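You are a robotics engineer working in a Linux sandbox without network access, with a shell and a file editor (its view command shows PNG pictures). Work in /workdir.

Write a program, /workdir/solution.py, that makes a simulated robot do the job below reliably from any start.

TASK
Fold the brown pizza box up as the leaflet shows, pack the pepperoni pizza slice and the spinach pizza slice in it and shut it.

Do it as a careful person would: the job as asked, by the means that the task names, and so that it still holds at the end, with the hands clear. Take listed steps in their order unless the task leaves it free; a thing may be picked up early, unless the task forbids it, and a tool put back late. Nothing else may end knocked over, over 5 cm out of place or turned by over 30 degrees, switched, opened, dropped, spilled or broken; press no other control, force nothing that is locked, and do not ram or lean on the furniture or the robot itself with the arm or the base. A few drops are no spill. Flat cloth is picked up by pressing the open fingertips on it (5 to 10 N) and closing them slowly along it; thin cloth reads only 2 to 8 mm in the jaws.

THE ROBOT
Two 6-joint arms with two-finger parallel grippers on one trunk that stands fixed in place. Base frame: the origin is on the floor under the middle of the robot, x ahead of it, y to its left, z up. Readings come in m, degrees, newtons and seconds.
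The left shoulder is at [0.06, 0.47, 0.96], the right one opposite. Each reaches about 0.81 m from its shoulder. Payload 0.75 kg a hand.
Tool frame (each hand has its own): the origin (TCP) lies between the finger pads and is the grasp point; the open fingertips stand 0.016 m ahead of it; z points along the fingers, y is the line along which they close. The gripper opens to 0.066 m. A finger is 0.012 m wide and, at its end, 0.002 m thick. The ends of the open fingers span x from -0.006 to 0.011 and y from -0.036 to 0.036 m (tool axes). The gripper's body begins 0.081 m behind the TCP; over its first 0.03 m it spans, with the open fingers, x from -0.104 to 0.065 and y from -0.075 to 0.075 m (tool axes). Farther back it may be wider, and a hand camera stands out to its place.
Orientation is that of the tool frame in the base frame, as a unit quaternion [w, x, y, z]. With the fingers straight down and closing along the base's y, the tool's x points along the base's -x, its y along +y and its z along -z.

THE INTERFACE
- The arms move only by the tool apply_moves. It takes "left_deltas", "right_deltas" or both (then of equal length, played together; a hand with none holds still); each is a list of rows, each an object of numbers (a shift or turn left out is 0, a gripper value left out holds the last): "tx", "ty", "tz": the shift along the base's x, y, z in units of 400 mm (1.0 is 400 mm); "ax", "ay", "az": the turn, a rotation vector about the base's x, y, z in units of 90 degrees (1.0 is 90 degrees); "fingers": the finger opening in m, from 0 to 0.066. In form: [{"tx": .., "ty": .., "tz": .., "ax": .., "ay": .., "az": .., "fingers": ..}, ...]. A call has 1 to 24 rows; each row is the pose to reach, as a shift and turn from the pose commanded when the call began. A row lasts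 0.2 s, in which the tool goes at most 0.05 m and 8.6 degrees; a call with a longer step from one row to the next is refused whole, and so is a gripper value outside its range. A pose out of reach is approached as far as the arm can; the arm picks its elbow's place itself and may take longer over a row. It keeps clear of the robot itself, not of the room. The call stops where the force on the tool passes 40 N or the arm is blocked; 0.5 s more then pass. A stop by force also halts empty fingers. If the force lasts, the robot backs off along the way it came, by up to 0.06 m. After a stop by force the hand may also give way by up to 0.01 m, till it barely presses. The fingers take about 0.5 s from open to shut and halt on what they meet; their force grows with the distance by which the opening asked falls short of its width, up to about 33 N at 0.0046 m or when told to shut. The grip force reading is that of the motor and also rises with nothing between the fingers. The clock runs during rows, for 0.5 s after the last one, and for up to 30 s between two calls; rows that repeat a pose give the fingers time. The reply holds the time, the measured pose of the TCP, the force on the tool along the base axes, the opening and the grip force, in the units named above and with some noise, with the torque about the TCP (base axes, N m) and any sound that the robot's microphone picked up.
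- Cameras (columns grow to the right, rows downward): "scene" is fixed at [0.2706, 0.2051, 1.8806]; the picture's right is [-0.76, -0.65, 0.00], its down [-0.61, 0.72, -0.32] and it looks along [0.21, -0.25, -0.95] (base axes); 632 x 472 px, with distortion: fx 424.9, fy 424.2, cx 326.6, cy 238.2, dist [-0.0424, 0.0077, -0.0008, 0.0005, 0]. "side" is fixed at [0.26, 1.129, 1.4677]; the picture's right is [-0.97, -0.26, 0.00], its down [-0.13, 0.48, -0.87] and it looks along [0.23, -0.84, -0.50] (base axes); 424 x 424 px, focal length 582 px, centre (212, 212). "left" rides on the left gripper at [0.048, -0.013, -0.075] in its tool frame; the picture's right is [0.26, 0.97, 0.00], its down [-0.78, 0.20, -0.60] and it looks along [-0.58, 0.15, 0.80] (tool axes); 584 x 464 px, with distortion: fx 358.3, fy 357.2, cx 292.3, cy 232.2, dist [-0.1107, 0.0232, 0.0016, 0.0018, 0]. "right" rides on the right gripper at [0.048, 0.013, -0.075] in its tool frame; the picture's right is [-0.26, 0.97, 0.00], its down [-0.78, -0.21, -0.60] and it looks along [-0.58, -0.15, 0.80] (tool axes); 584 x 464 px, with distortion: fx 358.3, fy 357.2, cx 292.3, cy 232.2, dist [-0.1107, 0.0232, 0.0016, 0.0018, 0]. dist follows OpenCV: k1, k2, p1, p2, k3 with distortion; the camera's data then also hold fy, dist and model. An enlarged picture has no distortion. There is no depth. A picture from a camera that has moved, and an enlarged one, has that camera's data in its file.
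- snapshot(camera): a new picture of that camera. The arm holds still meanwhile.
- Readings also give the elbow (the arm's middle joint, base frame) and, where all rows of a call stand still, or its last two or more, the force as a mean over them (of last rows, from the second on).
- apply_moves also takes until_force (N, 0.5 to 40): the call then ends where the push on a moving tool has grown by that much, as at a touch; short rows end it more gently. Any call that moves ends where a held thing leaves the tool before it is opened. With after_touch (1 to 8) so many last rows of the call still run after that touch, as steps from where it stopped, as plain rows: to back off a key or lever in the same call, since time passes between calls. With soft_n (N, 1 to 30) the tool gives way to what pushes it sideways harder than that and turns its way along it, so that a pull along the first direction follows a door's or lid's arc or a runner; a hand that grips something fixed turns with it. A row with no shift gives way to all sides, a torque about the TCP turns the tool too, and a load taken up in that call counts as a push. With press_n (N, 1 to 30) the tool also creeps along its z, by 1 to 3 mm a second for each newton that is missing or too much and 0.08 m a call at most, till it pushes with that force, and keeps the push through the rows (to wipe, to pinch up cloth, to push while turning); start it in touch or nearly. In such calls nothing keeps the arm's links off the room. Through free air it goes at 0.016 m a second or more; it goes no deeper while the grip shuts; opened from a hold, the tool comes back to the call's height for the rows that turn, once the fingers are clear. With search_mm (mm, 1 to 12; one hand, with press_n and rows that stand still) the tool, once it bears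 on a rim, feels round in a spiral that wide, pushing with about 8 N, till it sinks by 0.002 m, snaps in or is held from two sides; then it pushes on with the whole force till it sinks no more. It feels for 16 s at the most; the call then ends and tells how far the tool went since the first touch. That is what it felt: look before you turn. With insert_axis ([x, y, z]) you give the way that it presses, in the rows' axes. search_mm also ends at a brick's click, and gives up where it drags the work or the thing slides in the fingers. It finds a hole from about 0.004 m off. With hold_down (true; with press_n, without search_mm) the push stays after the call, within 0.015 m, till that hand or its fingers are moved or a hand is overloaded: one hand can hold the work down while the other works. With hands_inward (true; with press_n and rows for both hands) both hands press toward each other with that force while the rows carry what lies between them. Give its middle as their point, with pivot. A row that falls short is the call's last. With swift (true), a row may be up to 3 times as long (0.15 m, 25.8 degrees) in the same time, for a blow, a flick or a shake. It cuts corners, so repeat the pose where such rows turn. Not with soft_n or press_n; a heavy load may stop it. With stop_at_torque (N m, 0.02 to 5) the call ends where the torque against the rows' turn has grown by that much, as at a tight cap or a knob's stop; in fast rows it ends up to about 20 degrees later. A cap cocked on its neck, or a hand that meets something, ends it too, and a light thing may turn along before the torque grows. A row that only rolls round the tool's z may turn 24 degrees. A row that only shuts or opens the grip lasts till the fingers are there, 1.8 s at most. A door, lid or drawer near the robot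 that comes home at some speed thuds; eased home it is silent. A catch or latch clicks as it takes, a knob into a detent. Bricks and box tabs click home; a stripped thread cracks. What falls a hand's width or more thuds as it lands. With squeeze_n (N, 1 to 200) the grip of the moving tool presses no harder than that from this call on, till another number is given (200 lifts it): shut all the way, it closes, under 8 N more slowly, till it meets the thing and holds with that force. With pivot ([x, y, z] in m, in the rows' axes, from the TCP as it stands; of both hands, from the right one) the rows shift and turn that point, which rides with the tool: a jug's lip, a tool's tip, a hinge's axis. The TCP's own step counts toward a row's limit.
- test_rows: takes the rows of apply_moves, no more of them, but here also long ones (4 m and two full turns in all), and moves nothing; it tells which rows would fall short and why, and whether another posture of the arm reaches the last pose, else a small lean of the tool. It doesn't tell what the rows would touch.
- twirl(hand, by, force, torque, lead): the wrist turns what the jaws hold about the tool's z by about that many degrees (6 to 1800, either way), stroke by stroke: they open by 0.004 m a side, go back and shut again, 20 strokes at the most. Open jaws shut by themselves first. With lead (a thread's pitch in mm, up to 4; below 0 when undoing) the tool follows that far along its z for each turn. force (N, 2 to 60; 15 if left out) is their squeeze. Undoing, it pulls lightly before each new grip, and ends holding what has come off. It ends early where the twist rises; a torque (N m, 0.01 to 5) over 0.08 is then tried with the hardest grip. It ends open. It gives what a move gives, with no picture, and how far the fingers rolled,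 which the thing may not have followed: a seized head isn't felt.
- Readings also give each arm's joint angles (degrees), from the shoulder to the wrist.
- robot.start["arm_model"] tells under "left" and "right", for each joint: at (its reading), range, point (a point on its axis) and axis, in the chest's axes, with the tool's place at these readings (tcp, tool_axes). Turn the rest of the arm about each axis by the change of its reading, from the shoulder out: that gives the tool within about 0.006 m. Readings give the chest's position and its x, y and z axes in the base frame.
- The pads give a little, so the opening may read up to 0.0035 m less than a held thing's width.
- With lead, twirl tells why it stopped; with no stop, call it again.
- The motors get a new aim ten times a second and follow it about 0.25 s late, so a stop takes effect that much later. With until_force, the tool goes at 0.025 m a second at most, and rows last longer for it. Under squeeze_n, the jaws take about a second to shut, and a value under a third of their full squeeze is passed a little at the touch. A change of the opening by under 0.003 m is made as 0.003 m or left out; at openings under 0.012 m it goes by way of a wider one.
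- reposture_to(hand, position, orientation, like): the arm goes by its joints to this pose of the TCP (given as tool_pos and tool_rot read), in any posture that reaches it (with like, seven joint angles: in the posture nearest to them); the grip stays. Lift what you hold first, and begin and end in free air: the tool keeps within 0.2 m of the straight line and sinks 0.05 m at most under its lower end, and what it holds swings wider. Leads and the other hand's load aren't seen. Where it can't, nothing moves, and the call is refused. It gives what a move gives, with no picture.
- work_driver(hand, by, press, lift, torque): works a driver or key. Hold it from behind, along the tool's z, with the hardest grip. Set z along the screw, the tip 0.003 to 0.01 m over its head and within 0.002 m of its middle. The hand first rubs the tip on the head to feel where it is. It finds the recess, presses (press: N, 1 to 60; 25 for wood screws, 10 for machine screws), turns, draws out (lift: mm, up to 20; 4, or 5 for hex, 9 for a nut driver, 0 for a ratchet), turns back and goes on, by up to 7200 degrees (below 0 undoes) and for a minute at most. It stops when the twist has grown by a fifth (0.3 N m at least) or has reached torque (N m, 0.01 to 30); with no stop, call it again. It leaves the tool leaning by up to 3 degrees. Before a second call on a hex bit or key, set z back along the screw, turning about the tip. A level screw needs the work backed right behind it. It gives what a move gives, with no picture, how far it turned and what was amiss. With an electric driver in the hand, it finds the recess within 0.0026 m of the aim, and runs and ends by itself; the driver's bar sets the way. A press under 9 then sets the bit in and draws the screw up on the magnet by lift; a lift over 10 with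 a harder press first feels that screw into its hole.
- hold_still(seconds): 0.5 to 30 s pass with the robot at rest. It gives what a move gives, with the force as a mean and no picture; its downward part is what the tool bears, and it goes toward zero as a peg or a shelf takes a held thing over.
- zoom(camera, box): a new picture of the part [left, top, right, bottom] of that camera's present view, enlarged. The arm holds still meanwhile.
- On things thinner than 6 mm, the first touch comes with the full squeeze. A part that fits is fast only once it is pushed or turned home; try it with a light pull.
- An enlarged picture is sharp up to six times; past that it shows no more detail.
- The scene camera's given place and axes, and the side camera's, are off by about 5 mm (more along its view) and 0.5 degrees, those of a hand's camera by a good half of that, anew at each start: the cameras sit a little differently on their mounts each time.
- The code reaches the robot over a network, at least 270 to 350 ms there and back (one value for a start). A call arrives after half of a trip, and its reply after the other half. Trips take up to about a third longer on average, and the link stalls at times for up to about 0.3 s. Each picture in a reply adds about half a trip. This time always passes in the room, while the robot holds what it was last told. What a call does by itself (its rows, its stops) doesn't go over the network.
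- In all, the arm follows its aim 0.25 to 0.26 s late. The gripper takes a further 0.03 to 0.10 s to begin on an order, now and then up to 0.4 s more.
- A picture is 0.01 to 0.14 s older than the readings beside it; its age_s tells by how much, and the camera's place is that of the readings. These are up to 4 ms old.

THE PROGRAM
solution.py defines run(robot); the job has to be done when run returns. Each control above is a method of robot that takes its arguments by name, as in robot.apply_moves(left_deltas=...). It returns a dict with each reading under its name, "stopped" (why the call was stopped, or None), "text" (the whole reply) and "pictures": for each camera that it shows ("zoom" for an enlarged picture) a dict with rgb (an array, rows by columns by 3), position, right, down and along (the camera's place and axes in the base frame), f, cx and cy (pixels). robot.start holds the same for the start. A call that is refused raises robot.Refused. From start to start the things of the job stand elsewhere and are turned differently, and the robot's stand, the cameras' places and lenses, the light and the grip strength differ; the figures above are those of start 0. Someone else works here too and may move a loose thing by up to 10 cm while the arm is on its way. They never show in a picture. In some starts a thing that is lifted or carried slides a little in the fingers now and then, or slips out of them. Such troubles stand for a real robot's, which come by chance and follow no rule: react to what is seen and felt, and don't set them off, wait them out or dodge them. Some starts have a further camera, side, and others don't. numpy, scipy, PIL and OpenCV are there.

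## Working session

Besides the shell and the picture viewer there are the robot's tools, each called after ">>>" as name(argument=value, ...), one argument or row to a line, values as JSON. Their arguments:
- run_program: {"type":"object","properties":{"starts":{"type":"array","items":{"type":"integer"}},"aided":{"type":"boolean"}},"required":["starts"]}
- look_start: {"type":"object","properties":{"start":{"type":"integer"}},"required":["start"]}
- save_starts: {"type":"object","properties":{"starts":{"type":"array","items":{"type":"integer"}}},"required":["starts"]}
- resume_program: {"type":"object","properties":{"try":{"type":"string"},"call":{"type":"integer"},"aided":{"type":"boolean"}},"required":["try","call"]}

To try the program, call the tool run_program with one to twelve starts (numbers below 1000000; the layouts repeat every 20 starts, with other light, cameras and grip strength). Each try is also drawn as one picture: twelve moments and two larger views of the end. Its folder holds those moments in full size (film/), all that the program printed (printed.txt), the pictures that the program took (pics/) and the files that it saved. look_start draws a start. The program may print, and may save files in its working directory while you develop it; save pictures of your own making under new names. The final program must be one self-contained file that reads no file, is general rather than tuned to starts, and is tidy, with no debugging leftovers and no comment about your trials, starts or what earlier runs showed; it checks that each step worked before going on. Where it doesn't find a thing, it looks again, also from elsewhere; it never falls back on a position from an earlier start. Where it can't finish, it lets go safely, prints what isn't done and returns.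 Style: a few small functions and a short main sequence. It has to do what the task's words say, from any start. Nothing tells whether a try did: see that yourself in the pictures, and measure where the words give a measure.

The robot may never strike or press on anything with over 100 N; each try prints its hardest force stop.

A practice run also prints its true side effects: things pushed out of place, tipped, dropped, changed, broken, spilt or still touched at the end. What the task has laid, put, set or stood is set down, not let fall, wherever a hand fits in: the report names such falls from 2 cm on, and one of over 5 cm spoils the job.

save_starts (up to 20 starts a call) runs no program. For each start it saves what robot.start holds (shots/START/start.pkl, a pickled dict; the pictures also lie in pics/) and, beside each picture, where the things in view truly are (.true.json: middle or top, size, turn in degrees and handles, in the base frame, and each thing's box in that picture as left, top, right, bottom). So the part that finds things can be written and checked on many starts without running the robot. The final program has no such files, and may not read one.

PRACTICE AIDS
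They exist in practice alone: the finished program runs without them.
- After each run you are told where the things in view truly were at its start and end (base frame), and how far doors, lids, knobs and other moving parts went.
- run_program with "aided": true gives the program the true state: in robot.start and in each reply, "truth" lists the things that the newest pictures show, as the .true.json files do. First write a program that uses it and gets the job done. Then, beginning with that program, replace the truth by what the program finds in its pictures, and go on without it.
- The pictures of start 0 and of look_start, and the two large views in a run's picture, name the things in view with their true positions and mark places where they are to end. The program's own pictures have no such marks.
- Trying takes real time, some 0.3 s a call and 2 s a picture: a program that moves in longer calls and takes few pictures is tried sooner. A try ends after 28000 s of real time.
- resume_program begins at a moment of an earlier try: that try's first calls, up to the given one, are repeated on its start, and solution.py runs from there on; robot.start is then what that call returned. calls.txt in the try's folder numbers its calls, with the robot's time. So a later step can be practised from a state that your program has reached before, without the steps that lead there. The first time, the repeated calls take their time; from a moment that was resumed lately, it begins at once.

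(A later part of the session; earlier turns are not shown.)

View /workdir/pics/m.png

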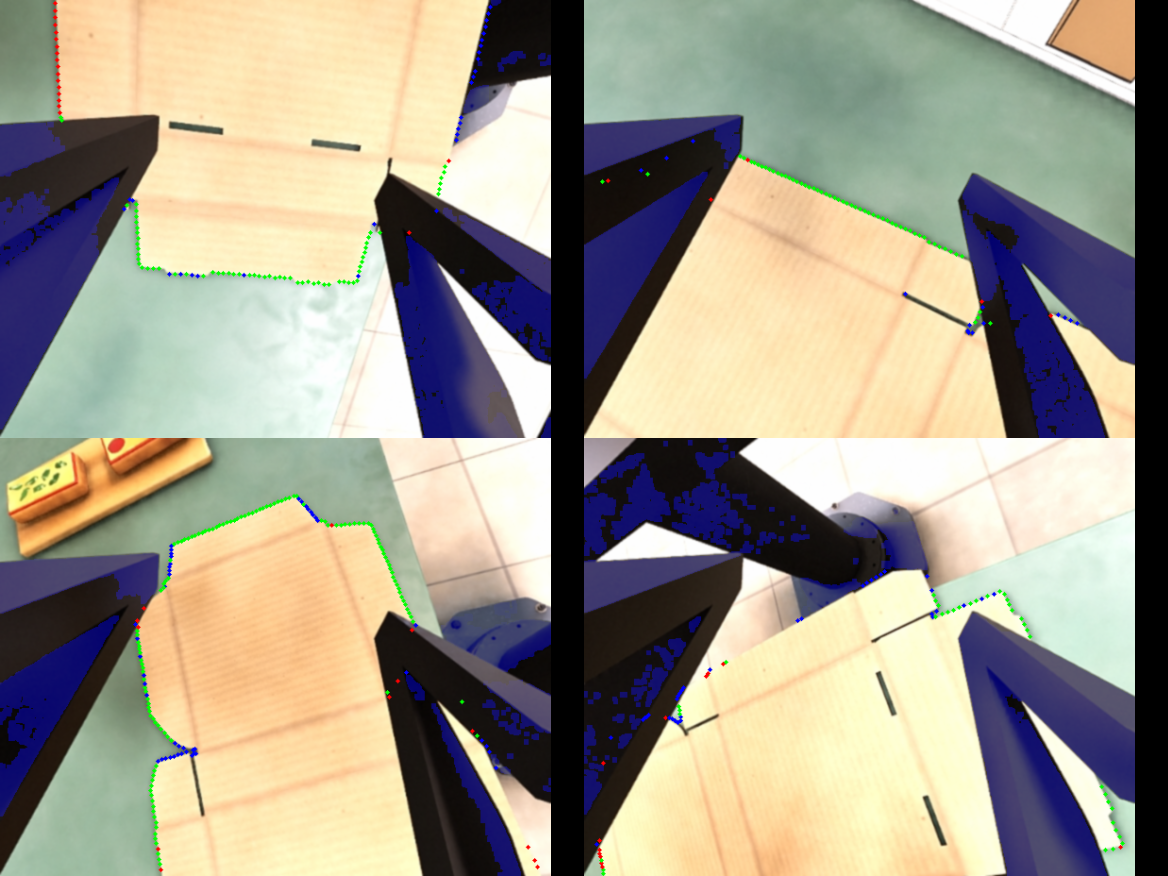

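```bash
cd /workdir; ls; ls src dev; wc -l src/* dev/*.py; cat src/a_arm.py
```

```text
__pycache__
dev
pics
runs
shots
solution.py
src
start0
dev:
an1.py
an10.py
an11.py
an12.py
an13.py
an14.py
an15.py
an16.py
an17.py
an2.py
an3.py
an4.py
an5.py
an6.py
an7.py
an8.py
an9.py
box.py
dbg.py
e1.py
e10.py
e11.py
e12.py
e13.py
e14.py
e15.py
e16.py
e17.py
e18.py
e19.py
e2.py
e20.py
e21.py
e22.py
e23.py
e24.py
e25.py
e26.py
e27.py
e28.py
e3.py
e4.py
e5.py
e6.py
e7.py
e8.py
e9.py
flat.py
job.py
l.sh
lib.py
lib1.py
mk.sh
mock.py
mont.py
off.py
off2.py

src:
a_arm.py
b_box.py
c_sight.py
   303 src/a_arm.py
   107 src/b_box.py
   155 src/c_sight.py
    37 dev/an1.py
    15 dev/an10.py
    11 dev/an11.py
    20 dev/an12.py
    31 dev/an13.py
    15 dev/an14.py
     7 dev/an15.py
    30 dev/an16.py
    15 dev/an17.py
    23 dev/an2.py
    20 dev/an3.py
    35 dev/an4.py
     9 dev/an5.py
    17 dev/an6.py
    20 dev/an7.py
    16 dev/an8.py
    25 dev/an9.py
    56 dev/box.py
    32 dev/dbg.py
    12 dev/e1.py
    12 dev/e10.py
    12 dev/e11.py
     9 dev/e12.py
    22 dev/e13.py
    16 dev/e14.py
     9 dev/e15.py
     3 dev/e16.py
    20 dev/e17.py
    21 dev/e18.py
    13 dev/e19.py
    14 dev/e2.py
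     6 dev/e20.py
    24 dev/e21.py
    47 dev/e22.py
     8 dev/e23.py
    33 dev/e24.py
    34 dev/e25.py
     5 dev/e26.py
    48 dev/e27.py
    23 dev/e28.py
     8 dev/e3.py
    14 dev/e4.py
    26 dev/e5.py
    15 dev/e6.py
    27 dev/e7.py
    28 dev/e8.py
    10 dev/e9.py
    31 dev/flat.py
   196 dev/job.py
   207 dev/lib.py
   133 dev/lib1.py
    37 dev/mock.py
    17 dev/mont.py
    13 dev/off.py
    18 dev/off2.py
  2170 total
"""Folds the pizza box, packs the two slices in it and shuts it."""
import re
from dataclasses import dataclass, field, replace

import cv2
import numpy as np
from scipy.ndimage import gaussian_filter, map_coordinates
from scipy.optimize import least_squares
from scipy.spatial.transform import Rotation

TABLE = .74                        # height of the table top
TIP = .016                         # the fingertips stand this far ahead of the TCP
OPEN = .066
UP = np.array([0., 0, 1])


class Failed(Exception):
    """A step that did not work."""


# ---------------------------------------------------------------- geometry (metres and degrees)

def vec(*values):
    return np.array(values, float)


def turn(rotation_vector):
    return cv2.Rodrigues(np.radians(np.array(rotation_vector, float)))[0]


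def turn_z(angle):
    return turn([0, 0, angle])


def angle_of(R):
    return np.degrees(Rotation.from_matrix(R).as_rotvec())


def frame(z, y):
    """The tool's axes, from the way that the fingers point and the line along which they close."""
    z = z / np.linalg.norm(z)
    y = y - z * (y @ z)
    y = y / np.linalg.norm(y)
    return np.c_[np.cross(y, z), y, z]


def slanted(bearing, steep, roll=0):
    """Fingers that point down toward a bearing; unrolled, they are side by side."""
    return turn_z(bearing) @ turn([0, 90 + steep, 0]) @ turn_z(roll)


@dataclass(frozen=True)
class Pose:
    """An aim for a hand: the TCP, the tool's axes, the opening (None keeps it) and the force to lean on with."""
    p: np.ndarray
    R: np.ndarray
    fingers: float = None
    push: np.ndarray = field(default_factory=lambda: np.zeros(3))

    def but(self, **changes):
        return replace(self, **changes)

    def away(self, up=0., back=0.):
        return Pose(self.p + up * UP - back * self.R[:, 2], self.R, self.fingers)

    def toward(self, other, share):
        return Pose(self.p + share * (other.p - self.p), turn(share * angle_of(other.R @ self.R.T)) @ self.R,
                    other.fingers, self.push + share * (other.push - self.push))

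    def steps_to(self, other, step, degrees):
        return int(np.ceil(max(np.linalg.norm(other.p - self.p) / step, np.linalg.norm(other.push - self.push) / 3,
                               np.linalg.norm(angle_of(other.R @ self.R.T)) / degrees, .01)))


def tips_at(point, R, fingers=None, side=0):
    """The pose that has the tip of one finger (side -1 or 1), or the middle between the tips, at a point."""
    return Pose(point - R @ vec(0, side * (fingers or 0) / 2, TIP), R, fingers)


# ---------------------------------------------------------------- the arms

JOINTS = [0, 1, 3, 4, 5, 6]
STIFFNESS = vec(72, 220, 170, 60, 65, 12)      # N m per radian
SAG = vec(0, 2.3, 1.7, 2, 1, 0)                # degrees for each metre of the hand's lever
LAG = vec([.12, .15, .35, .2, .22, .15], [0, 1.4, .35, .5, .6, 0])    # friction: degrees, and more by the lever
# How far off the readings may be: joints (degrees), shoulder (mm, degrees), camera mount (mm, degrees).
FLAWS = vec(1.2, .8, .8, 2.5, 2.5, 2.5, 12, 12, 4, .5, .5, 3, 3, 3, .4, .4, .4)
HULL = vec(*[(x, y, z) for z in (-.081, -.111) for x, w in ((.02, .075), (-.02, .075), (-.104, .025)) for y in (w, -w)],
           (.062, 0, -.065), (.035, 0, -.2), (-.035, 0, -.2), (0, .035, -.2), (0, -.035, -.2))
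TRUNK = vec([-1, -1, 0], [.184, 1, .839])
WRISTS = [(0, bend, roll) for bend in (50, -50) for roll in (100, -100)] + \
         [(twist, bend, 0) for bend in (50, -50) for twist in (90, -90)]


class Arm:
    """One arm: where its hand truly is, and what to tell the soft joints so that it comes to a pose."""

    def __init__(self, name, start):
        model = start['arm_model'][name]
        self.name, self.flaws = name, np.zeros(len(FLAWS))
        self.axis, self.point, self.zero, self.range = (vec(*model[key])[JOINTS] for key in ('axis', 'point', 'at', 'range'))
        self.axis /= np.linalg.norm(self.axis, axis=1)[:, None]
        self.point += start['chest position']
        self.tool = vec(*model['tcp']) + start['chest position'], Rotation.from_matrix(vec(*model['tool_axes']).T).as_matrix()
        self.read(start)
        self.restart(self.width)

    def read(self, reply):
        position, rotation, joints, self.width = (reply[f'{self.name}_{key}'] for key in (
            'tool_pos', 'tool_rot', 'joint angles', 'gripper_width'))
        self.joints = vec(*joints)[JOINTS]
        self.reading = Pose(vec(*position), Rotation.from_quat(np.roll(rotation, -1)).as_matrix())

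    def restart(self, fingers):
        """Takes the present pose for the aim, as the robot does after a stop."""
        self.sent, self.aim = self.reading, self.pose.but(fingers=fingers)
        self.q, self.drift = self.joints.copy(), np.zeros(6)

    @property
    def pose(self):
        p, R, _ = self.true(self.joints)
        return Pose(p + self.reading.p - self.chain(self.joints)[0], R)

    def chain(self, q):
        """The TCP, the tool's axes and their change per degree of each joint, as the robot reckons them."""
        R, t, axes, points = np.eye(3), np.zeros(3), [], []
        for axis, point, angle in zip(self.axis, self.point, q - self.zero):
            axes.append(R @ axis)
            points.append(R @ point + t)
            Q = turn(axis * angle)
            t, R = t + R @ (point - Q @ point), R @ Q
        p = R @ self.tool[0] + t
        return p, R @ self.tool[1], np.c_[np.radians(np.cross(axes, p - points)), axes].T

    def true(self, q):
        p, R, J = self.chain(q + self.flaws[:6])
        Q, shoulder = turn([*self.flaws[9:11], 0]), self.point[1]
        return shoulder + Q @ (p - shoulder) + self.flaws[6:9] / 1000, Q @ R, J

    def solve(self, pose, q):
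        """The joint angles near q for a pose, or None where it is out of reach."""
        weight, (low, high) = vec(1, 1, 1, .003, .003, .003), self.range.T
        for _ in range(30):
            p, R, J = self.true(q)
            miss, J = np.r_[pose.p - p, angle_of(pose.R @ R.T)] * weight, J * weight[:, None]
            if np.linalg.norm(miss) < 1e-4:
                break
            step = np.linalg.solve(J.T @ J + 2e-8 * np.eye(6), J.T @ miss)
            q = np.clip(q + step * min(1, 20 / abs(step).max()), low, high)
        return q if np.linalg.norm(miss) < .001 else None

    def command(self, pose):
        """The pose to send, allowing for the joints' offsets, sag and friction and for the push that is wanted."""
        q = self.solve(pose, self.q)
        if q is None:
            raise Failed(f'the {self.name} hand does not reach {pose.p.round(2)}')
        self.drift, self.q = np.clip(self.drift + (q - self.q) / .15, -1, 1), q
        J = np.degrees(self.chain(q)[2][:3])
        lead = SAG * J[2] + (LAG[0] + LAG[1] * abs(J[2])) * self.drift + np.degrees(J.T @ pose.push / STIFFNESS)
        return Pose(*self.chain(np.clip(q + lead, *self.range.T))[:2], pose.fingers)

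    def shortfall(self):
        """The force that would take the hand the rest of the way to its aim."""
        J = np.degrees(self.chain(self.q)[2][:3])
        return np.linalg.solve(J / STIFFNESS @ J.T, self.aim.p - self.pose.p)

    def posture(self, path, obstacles):
        """How well the arm can follow a path, and the joint angles to begin it with (None if it cannot)."""
        poses, best = path[:1], (-np.inf, None)
        for a, b in zip(path, path[1:]):
            n = a.steps_to(b, .04, 8)
            poses += [a.toward(b, (i + 1) / n) for i in range(n)]
        body = np.vstack([pose.p + HULL @ pose.R.T for pose in poses])
        if any(((body > low) & (body < high)).all(1).any() for low, high in obstacles):
            return best
        wrist = poses[0].p - .2 * poses[0].R[:, 2] - self.point[1]
        swing = np.degrees(np.arctan2(wrist[1], wrist[0]) - np.arctan2(-self.axis[1, 0], self.axis[1, 1]))
        for seed in WRISTS:
            track = [np.r_[self.zero[0] + swing * self.axis[0, 2], 30, 80, seed]]
            for pose in poses:
                track.append(self.solve(pose, track[-1]))
                if track[-1] is None:
                    break
            else:
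                track = vec(*track[1:])
                room = np.minimum(track - self.range[:, 0], self.range[:, 1] - track).min(0) / [10, 3, 3, 12, 6, 12]
                calm = 25 / (1 + abs(np.diff(track, axis=0, prepend=track[:1])).max())
                score = min(room.min(), calm, 2) - abs(track[0] - self.q).sum() / 2000
                best = max(best, (score, track[0]), key=lambda option: option[0])
        return best

    def row(self, pose):
        values = np.r_[(pose.p - self.sent.p) / .4, angle_of(pose.R @ self.sent.R.T) / 90]
        row = dict(zip(('tx', 'ty', 'tz', 'ax', 'ay', 'az'), values.tolist()))
        return row if pose.fingers is None else row | {'fingers': float(np.clip(pose.fingers, 0, OPEN))}


class Hands:
    """Moves the two arms along paths of true poses."""

    def __init__(self, robot):
        self.robot, self.heard = robot, ''
        self.arms = {name: Arm(name, robot.start) for name in ('left', 'right')}
        self.obstacles, self.free_air = [TRUNK], TABLE + .15

    def call(self, control, **arguments):
        try:
            reply = getattr(self.robot, control)(**arguments)
        except self.robot.Refused as refusal:
            raise Failed(f'the robot refused a move: {refusal}')
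        for arm in self.arms.values():
            arm.read(reply)
        self.heard += ' '.join(re.findall('heard:.*', reply['text']))
        return reply['stopped']

    def halt(self, why):
        for arm in self.arms.values():
            arm.restart(arm.aim.fingers)
        raise Failed(why)

    def move(self, step=.03, degrees=6, wait=0., squeeze=None, **paths):
        """Moves hands together, each to a pose or through a list of poses, and waits there for some seconds."""
        paths = {name: path if isinstance(path, list) else [path] for name, path in paths.items()}
        rows = []
        for aims in zip(*paths.values()):
            legs = [(self.arms[name], self.arms[name].aim, aim) for name, aim in zip(paths, aims)]
            n = max(old.steps_to(new, step, degrees) for _, old, new in legs)
            rows += [{arm.name: arm.command(old.toward(new, (i + 1) / n)) for arm, old, new in legs} for i in range(n)]
            for arm, old, new in legs:
                arm.aim = new.but(fingers=old.fingers) if new.fingers is None else new
        self.play(rows + rows[-1:] * round(wait / .2), {'squeeze_n': squeeze} if squeeze else {})

    def play(self, rows, options):
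        """Sends rows of poses. Card that slides in the fingers stops a call and slackens both arms: then it goes on."""
        idle, slides = {}, 0
        while rows:
            last, part = {name: self.arms[name].sent for name in rows[0] | idle}, []
            while rows and len(part) < 24:
                row = idle | rows[0]
                n = max(last[name].steps_to(row[name], .047, 8.2) for name in row)
                last = {name: last[name].toward(row[name], 1 / n) for name in row}
                part.append(last)
                rows = rows[n == 1:]
            deltas = {f'{name}_deltas': [self.arms[name].row(row[name]) for row in part] for name in last}
            for name in last:
                self.arms[name].sent = last[name]
            stop = self.call('apply_moves', **deltas, **options)
            if stop and ('held thing' not in stop or slides > 8):
                self.halt(f'a move was stopped: {stop}')
            if stop:
                idle, slides = {name: arm.sent.but(fingers=None) for name, arm in self.arms.items()}, slides + 1
                rows = part[int(re.search(r'\d+', stop)[0]) - 1:] + rows
                for arm in self.arms.values():
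                    arm.sent = arm.reading

    def grip(self, hand, width, squeeze=None, wait=.8):
        """Sets the fingers where the hand is, and gives the opening that they come to."""
        self.move(**{hand: self.arms[hand].aim.but(fingers=width)}, squeeze=squeeze, wait=wait)
        return self.arms[hand].width

    def follow(self, hand, path, force):
        """Keeps to a path against a load, leaning on it as hard as is needed, up to this force."""
        arm = self.arms[hand]
        push = arm.aim.push
        for pose in path:
            for _ in range(3):
                self.move(**{hand: pose.but(push=push)}, step=.004)
                push = push + .7 * arm.shortfall()
                push *= force / max(force, np.linalg.norm(push))
                if np.linalg.norm(arm.aim.p - arm.pose.p) < .003:
                    break

    def rise(self, hand):
        aim = self.arms[hand].aim
        if aim.p[2] < self.free_air - .005:
            self.move(**{hand: aim.away(self.free_air - aim.p[2])})

    def begin(self, hand, ways):
        """Of several ways to do a thing, each a list of paths, takes the one that suits the arm and goes above its start."""
        arm = self.arms[hand]
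        paths = [sum(way, []) for way in ways]
        paths = [[path[0].away(max(0, self.free_air - path[0].p[2]))] + path for path in paths]
        postures = [arm.posture(path, self.obstacles) for path in paths]
        best = int(np.argmax([score for score, _ in postures]))
        q = postures[best][1]
        if q is None:
            raise Failed(f'the {hand} hand has no way to {paths[0][1].p.round(2)}')
        self.rise(hand)
        p, R, _ = arm.chain(q)
        stop = self.call('reposture_to', hand=hand, position=p.tolist(), like=np.insert(q, 2, 0).tolist(),
                         orientation=np.roll(Rotation.from_matrix(R).as_quat(), 1).tolist())
        if stop:
            self.halt(f'the {hand} arm was stopped on its way: {stop}')
        arm.drift, arm.q = np.sign(q - arm.q), q
        arm.sent, arm.aim = Pose(p, R), paths[best][0].but(fingers=arm.aim.fingers)
        return ways[best]

    def park(self, *hands):
        """Takes hands out of the scene camera's view of the work."""
        for hand in hands:
            spot = Pose(vec(.28, .64 if hand == 'left' else -.64, max(1., self.free_air)), slanted(0, 90))
            if np.linalg.norm(self.arms[hand].aim.p - spot.p) > .08:
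                self.begin(hand, [[[spot]]])
```

```bash
cd /workdir; cat src/b_box.py src/c_sight.py
```

```text
# ---------------------------------------------------------------- the things

def mirrored(half):
    return half + [(-x, y) for x, y in half[::-1]]


def blank_panels():
    """The blank in mm, from the middle of its base, y toward the front wall: parent, hinge (point, axis), outline."""
    panels = {
        'base': (None, None, mirrored([(91.5, -96.7), (91.5, 96.5)])),
        'front wall': ('base', (0, 96.5, 1, 0), mirrored([(92.9, 96.5), (92.9, 144.6)])),
        'wall top': ('front wall', (0, 144.6, 1, 0), mirrored([(88.5, 144.6), (88.5, 151.4)])),
        'inner wall': ('wall top', (0, 151.4, 1, 0), mirrored([(88.5, 151.4), (85.1, 196.7)])),
        'back wall': ('base', (0, -96.7, -1, 0), mirrored([(91.5, -144.8), (91.5, -96.7)])),
        'lid': ('back wall', (0, -144.8, -1, 0), mirrored([(87.3, -327.5), (87.3, -144.8)])),
        'flap': ('lid', (0, -327.5, -1, 0), mirrored([(69.8, -367.3), (81.6, -327.5)])),
    }
    for side, k in SIDES.items():
        for name, parent, (x, y, ax, ay), corners in (
                ('side', 'base', (91.5, 0, 0, -1), [(91.5, -93.4), (139.6, -93.4), (139.6, 93.4), (91.5, 93.4)]),
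                ('front ear', f'{side} side', (0, 93.4, 1, 0),
                 [(95.1, 93.4), (137.4, 93.4), (137.4, 132.6), (127.4, 152.3), (95.1, 152.3)]),
                ('back ear', f'{side} side', (0, -93.4, -1, 0),
                 [(95.1, -148.7), (127.2, -148.7), (137.3, -129.3), (137.3, -93.4), (95.1, -93.4)]),
                ('wing', 'lid', (87.3, 0, 0, -1),
                 [(87.3, -321.7), (126.6, -305.7), (126.6, -195.5), (119, -180), (110.7, -167), (96.7, -154.4), (87.3, -151.5)]),
                ('tab', 'inner wall', (0, 0, 0, 0), [(67.7, 196.7), (65.3, 199.7), (35, 199.7), (32.7, 196.7)])):
            panels[f'{side} {name}'] = parent, (k * x, y, ax, k * ay), [(k * u, v) for u, v in corners]
    return panels


SIDES = {'left': 1, 'right': -1}
PANELS = blank_panels()
CARD = 3                           # mm
SLABS = {name: vec(*[(x, y, z) for z in (CARD / 2, -CARD / 2) for x, y in panel[2]]) / 1000 for name, panel in PANELS.items()}
SLICE = vec(.1, .052, .022)
CHEESE = vec(*[(x, y, 0) for x, y in mirrored([(45.5, -21.5), (45.5, 21.5)])]) / 1000
BOARD = TABLE + .012


@dataclass(frozen=True)
class Thing:
    """Something that lies level: its middle and how it is turned."""
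    x: float
    y: float
    yaw: float
    z: float = TABLE
    folds: dict = field(default_factory=dict)

    def at(self, x, y, yaw):
        return replace(self, x=x, y=y, yaw=yaw)

    def bent(self, folds):
        return replace(self, folds=self.folds | folds)

    def angle(self, panel):
        return self.folds.get(panel, 0.)

    def point(self, x=0., y=0., z=0.):
        """The place of a point that is given in mm in the thing's own axes."""
        return vec(self.x, self.y, self.z) + turn_z(self.yaw) @ vec(x, y, z) / 1000

    def off(self, other):
        """How far, at most, its main part lies from that of another."""
        return np.hypot(self.x - other.x, self.y - other.y) + .1 * np.radians(abs(self.yaw - other.yaw))


class Slice(Thing):
    def solids(self):
        return [self.point(z=SLICE[2] * 1000) + CHEESE @ turn_z(self.yaw).T]

    @staticmethod
    def tint(r, g, b):
        """Higher on the cheese than on the rim of sauce round it."""
        return np.clip(np.log(g / r), -1.1, -.3)


class Box(Thing):
    def place(self, panel):
        """The turn and the shift that take a panel from its place in the flat blank to where it is."""
        parent, hinge, _ = PANELS[panel]
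        if parent is None:
            return turn_z(self.yaw), self.point(z=CARD / 2)
        R, t = self.place(parent)
        Q, pivot = turn(vec(*hinge[2:], 0) * self.angle(panel)), vec(*hinge[:2], 0) / 1000
        return R @ Q, t + R @ (pivot - Q @ pivot)

    def on(self, panel, x, y, z=0.):
        """The place of a point of a panel, given in mm as in the flat blank."""
        R, t = self.place(panel)
        return t + R @ vec(x, y, z) / 1000

    def hold(self, panel, angle, xy, along, flip):
        """Fingers on the two faces of a panel that is folded this far; their tips are at xy and point along."""
        box = self.bent({panel: angle})
        R = box.place(panel)[0]
        return tips_at(box.on(panel, *xy), frame(R @ vec(*along, 0), flip * R[:, 2]))

    def solids(self):
        return [t + SLABS[panel] @ R.T for panel in PANELS for R, t in [self.place(panel)]]

    @staticmethod
    def tint(r, g, b):
        """Higher on brown card than on the table and the floor."""
        return np.log(r * r / (g * b))


# ---------------------------------------------------------------- seeing

class View:
    """A picture without distortion, with the place of its camera."""

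    def __init__(self, picture):
        self.R = Rotation.from_matrix(np.c_[picture['right'], picture['down'], picture['along']]).as_matrix()
        self.p = vec(*picture['position'])
        self.K = vec([picture['f'], 0, picture['cx'] - .5], [0, picture.get('fy', picture['f']), picture['cy'] - .5], [0, 0, 1])
        rgb = np.ascontiguousarray(picture['rgb'])
        if picture.get('dist') is not None:
            rgb = cv2.undistort(rgb, self.K, vec(*picture['dist']))
        self.rgb = np.moveaxis(gaussian_filter(rgb + 8., (.7, .7, 0)), 2, 0)
        r, g, b = self.rgb
        self.green = np.log(g * g / (r * b))
        black = (self.rgb.max(0) < .4 * np.percentile(r, 90)) & (self.green < .17) & (r < 1.25 * b)
        self.robot = cv2.morphologyEx(black.astype('u1'), cv2.MORPH_OPEN, np.ones((5, 5)))

    def project(self, points):
        ahead = (points - self.p) @ self.R
        return ahead[..., :2] / np.maximum(ahead[..., 2:], .001) * np.diag(self.K)[:2] + self.K[:2, 2]

    def scale(self, points):
        """Pixels to a millimetre."""
        return self.K[0, 0] / 1000 / np.linalg.norm(points - self.p, axis=-1)

    def ground(self, pixel, height):
        ray = self.R @ np.linalg.solve(self.K, np.r_[pixel, 1])
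        return self.p + ray * (height - self.p[2]) / ray[2]


def sample(image, pixels, outside=0.):
    return map_coordinates(image, [pixels[..., 1], pixels[..., 0]], output=float, order=1, cval=outside)


def outline(view, thing, gap=.004):
    """Points on a thing's silhouette, as weights on its corners, and the way out of it in the picture."""
    solids = thing.solids()
    corners, ends = np.vstack(solids), np.cumsum([len(solid) for solid in solids])
    pixels, mask, weights, normals = view.project(corners), np.zeros_like(view.robot), [], []
    for own in np.split(np.arange(len(corners)), ends[:-1]):
        hull = own[cv2.convexHull(pixels[own].astype('f4'), returnPoints=False)[:, 0]]
        cv2.fillConvexPoly(mask, np.round(pixels[hull] * 16).astype('i4'), 1, shift=4)
        for a, b in zip(hull, np.roll(hull, -1)):
            n = int(np.linalg.norm(corners[b] - corners[a]) / gap)
            share, along = (np.arange(n) + .5) / max(n, 1), pixels[b] - pixels[a]
            weights.append(np.zeros((n, len(corners))))
            weights[-1][:, a], weights[-1][:, b] = 1 - share, share
            normals += [vec(along[1], -along[0]) / np.linalg.norm(along)] * n
    weights, normals = np.vstack(weights), vec(*normals)
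    points = weights @ corners
    beyond = view.project(points) + normals * (1.5 + vec([0], [2], [4]) * view.scale(points))[..., None]
    free = (sample(mask, beyond, 1).max(0) < .5) & ((points - view.p) @ view.R[:, 2] > .05)
    return weights[free], normals[free]


def edges(view, thing, reach):
    """Seeks the thing's edges within some mm of its outline: weights, normals, pixels and the share that was found."""
    weights, normals = outline(view, thing)
    points = weights @ np.vstack(thing.solids())
    offsets = np.linspace(-1, 1, 41)
    ways = normals * (reach * view.scale(points) + 1)[:, None]
    lines = view.project(points)[:, None] + offsets[:, None] * ways[:, None]
    tint, half = thing.tint(*view.rgb), 1.5 * normals[:, None]
    fall = sample(tint, lines - half) - sample(tint, lines + half)
    hidden = np.maximum(sample(view.robot, lines - 2 * half, 1), sample(view.robot, lines + 2 * half, 1)) > 0
    peak = (fall >= np.roll(fall, 1, 1)) & (fall >= np.roll(fall, -1, 1)) & (abs(offsets) < 1) & ~hidden
    score = np.minimum(fall, .4 + fall / 4) * peak * (1 - offsets ** 2 / 2)
    found, seen = score.max(1) > .07, ~hidden[:, 20]
    pixels = lines[np.arange(len(lines)), score.argmax(1)]
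    return weights[found], normals[found], pixels[found], (found & seen).sum() / (seen.sum() + 5)


def misses(view, solids, found):
    """By how many mm the edges that were found lie off those of the solids."""
    weights, normals, pixels, _ = found
    points = weights @ np.vstack(solids)
    return ((view.project(points) - pixels) * normals).sum(1) / view.scale(points)


def search(view, thing, reach, turns):
    """Shifts the thing by up to reach, and turns it, to where its outline fits the picture best."""
    middle = np.vstack(thing.solids()).mean(0)
    cell = max(1., (3 if isinstance(thing, Box) else 1) * view.scale(middle))
    n = int(reach * 1000 * view.scale(middle) / cell)
    shrink = lambda image: cv2.resize(image, None, fx=1 / cell, fy=1 / cell, interpolation=cv2.INTER_AREA)
    slope = np.dstack(np.gradient(gaussian_filter(shrink(thing.tint(*view.rgb)), 1))[::-1])
    slope *= (cv2.dilate(shrink(view.robot), np.ones((3, 3))) == 0)[..., None] / (.05 + np.linalg.norm(slope, axis=2, keepdims=True))
    slope, best = np.pad(slope, ((n + 2, n + 2), (n + 2, n + 2), (0, 0))), (-np.inf, thing)
    for angle in turns:
        x, y, _ = middle + turn_z(angle) @ (thing.point() - middle)
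        turned = thing.at(x, y, thing.yaw + angle)
        weights, normals = outline(view, turned, .008)
        cells = (view.project(weights @ np.vstack(turned.solids())) / cell).astype(int) + 1
        fit = np.zeros((2 * n + 1, 2 * n + 1))
        for (u, v), normal in zip(cells + 1, normals):
            fit -= slope[v:v + 2 * n + 1, u:u + 2 * n + 1] @ normal
        if fit.max() > best[0]:
            shift = (vec(*np.unravel_index(fit.argmax(), fit.shape))[::-1] - n) * cell
            dx, dy, _ = view.ground(view.project(middle) + shift, middle[2]) - middle
            best = fit.max(), turned.at(x + dx, y + dy, turned.yaw)
    return best[1]


def refine(view, thing, folds=(), reaches=(8, 5, 3, 2)):
    """Fits the thing's place, and these folds, to the edges; also gives the share of its outline that fits."""
    def varied(v):
        moved = thing.at(thing.x + v[0] / 1000, thing.y + v[1] / 1000, thing.yaw + v[2])
        return moved.bent({panel: thing.angle(panel) + change for panel, change in zip(folds, v[3:])})

    v = np.zeros(3 + len(folds))
    for reach in reaches:
        found = edges(view, varied(v), reach)
        v = least_squares(lambda v: np.r_[misses(view, varied(v).solids(), found), v / 20], v, loss='cauchy', f_scale=reach / 4).x
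    return varied(v), found[3]


def place_camera(arm, view):
    """Puts a hand's picture where the arm's flaws, as far as they are known, say that it was taken."""
    joints, offset, axes = view.mount
    p, R, _ = arm.true(joints)
    view.p, view.R = p + R @ (offset + arm.flaws[11:14] / 1000), R @ turn(arm.flaws[14:]) @ axes


def fit_flaws(arm, sights, reach):
    """Fits the arm's flaws to its pictures of the box; each sight is a picture, the box, and the box as it shows."""
    matches = [(view, box.solids(), edges(view, shown, reach)) for view, box, shown in sights]

    def errors(flaws):
        arm.flaws = flaws
        for view, _, _ in matches:
            place_camera(arm, view)
        miss = np.concatenate([misses(*match) for match in matches]) / (reach / 4)
        return np.r_[np.arcsinh(miss) / 3, flaws / FLAWS]

    errors(least_squares(errors, arm.flaws, x_scale=FLAWS).x)
    return [found[3] for _, _, found in matches]


def fit_scene_camera(view, box):
    """The shift and the turn about the box that bring the scene camera to the right height and slant."""
    p, R, pivot, v = view.p, view.R, box.point(), np.zeros(6)

    def errors(v):
        Q = turn(v[3:])
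        view.p, view.R = pivot + Q @ (p - pivot) + v[:3] / 1000, Q @ R
        return np.r_[np.arcsinh(misses(view, box.solids(), found) / (reach / 4)) / 3, v / [5, 5, 10, .5, .5, .5]]

    for reach in (6, 3, 2):
        found = edges(view, box, reach)
        v = least_squares(errors, v).x
        errors(v)
    return view.p, view.R @ R.T
```

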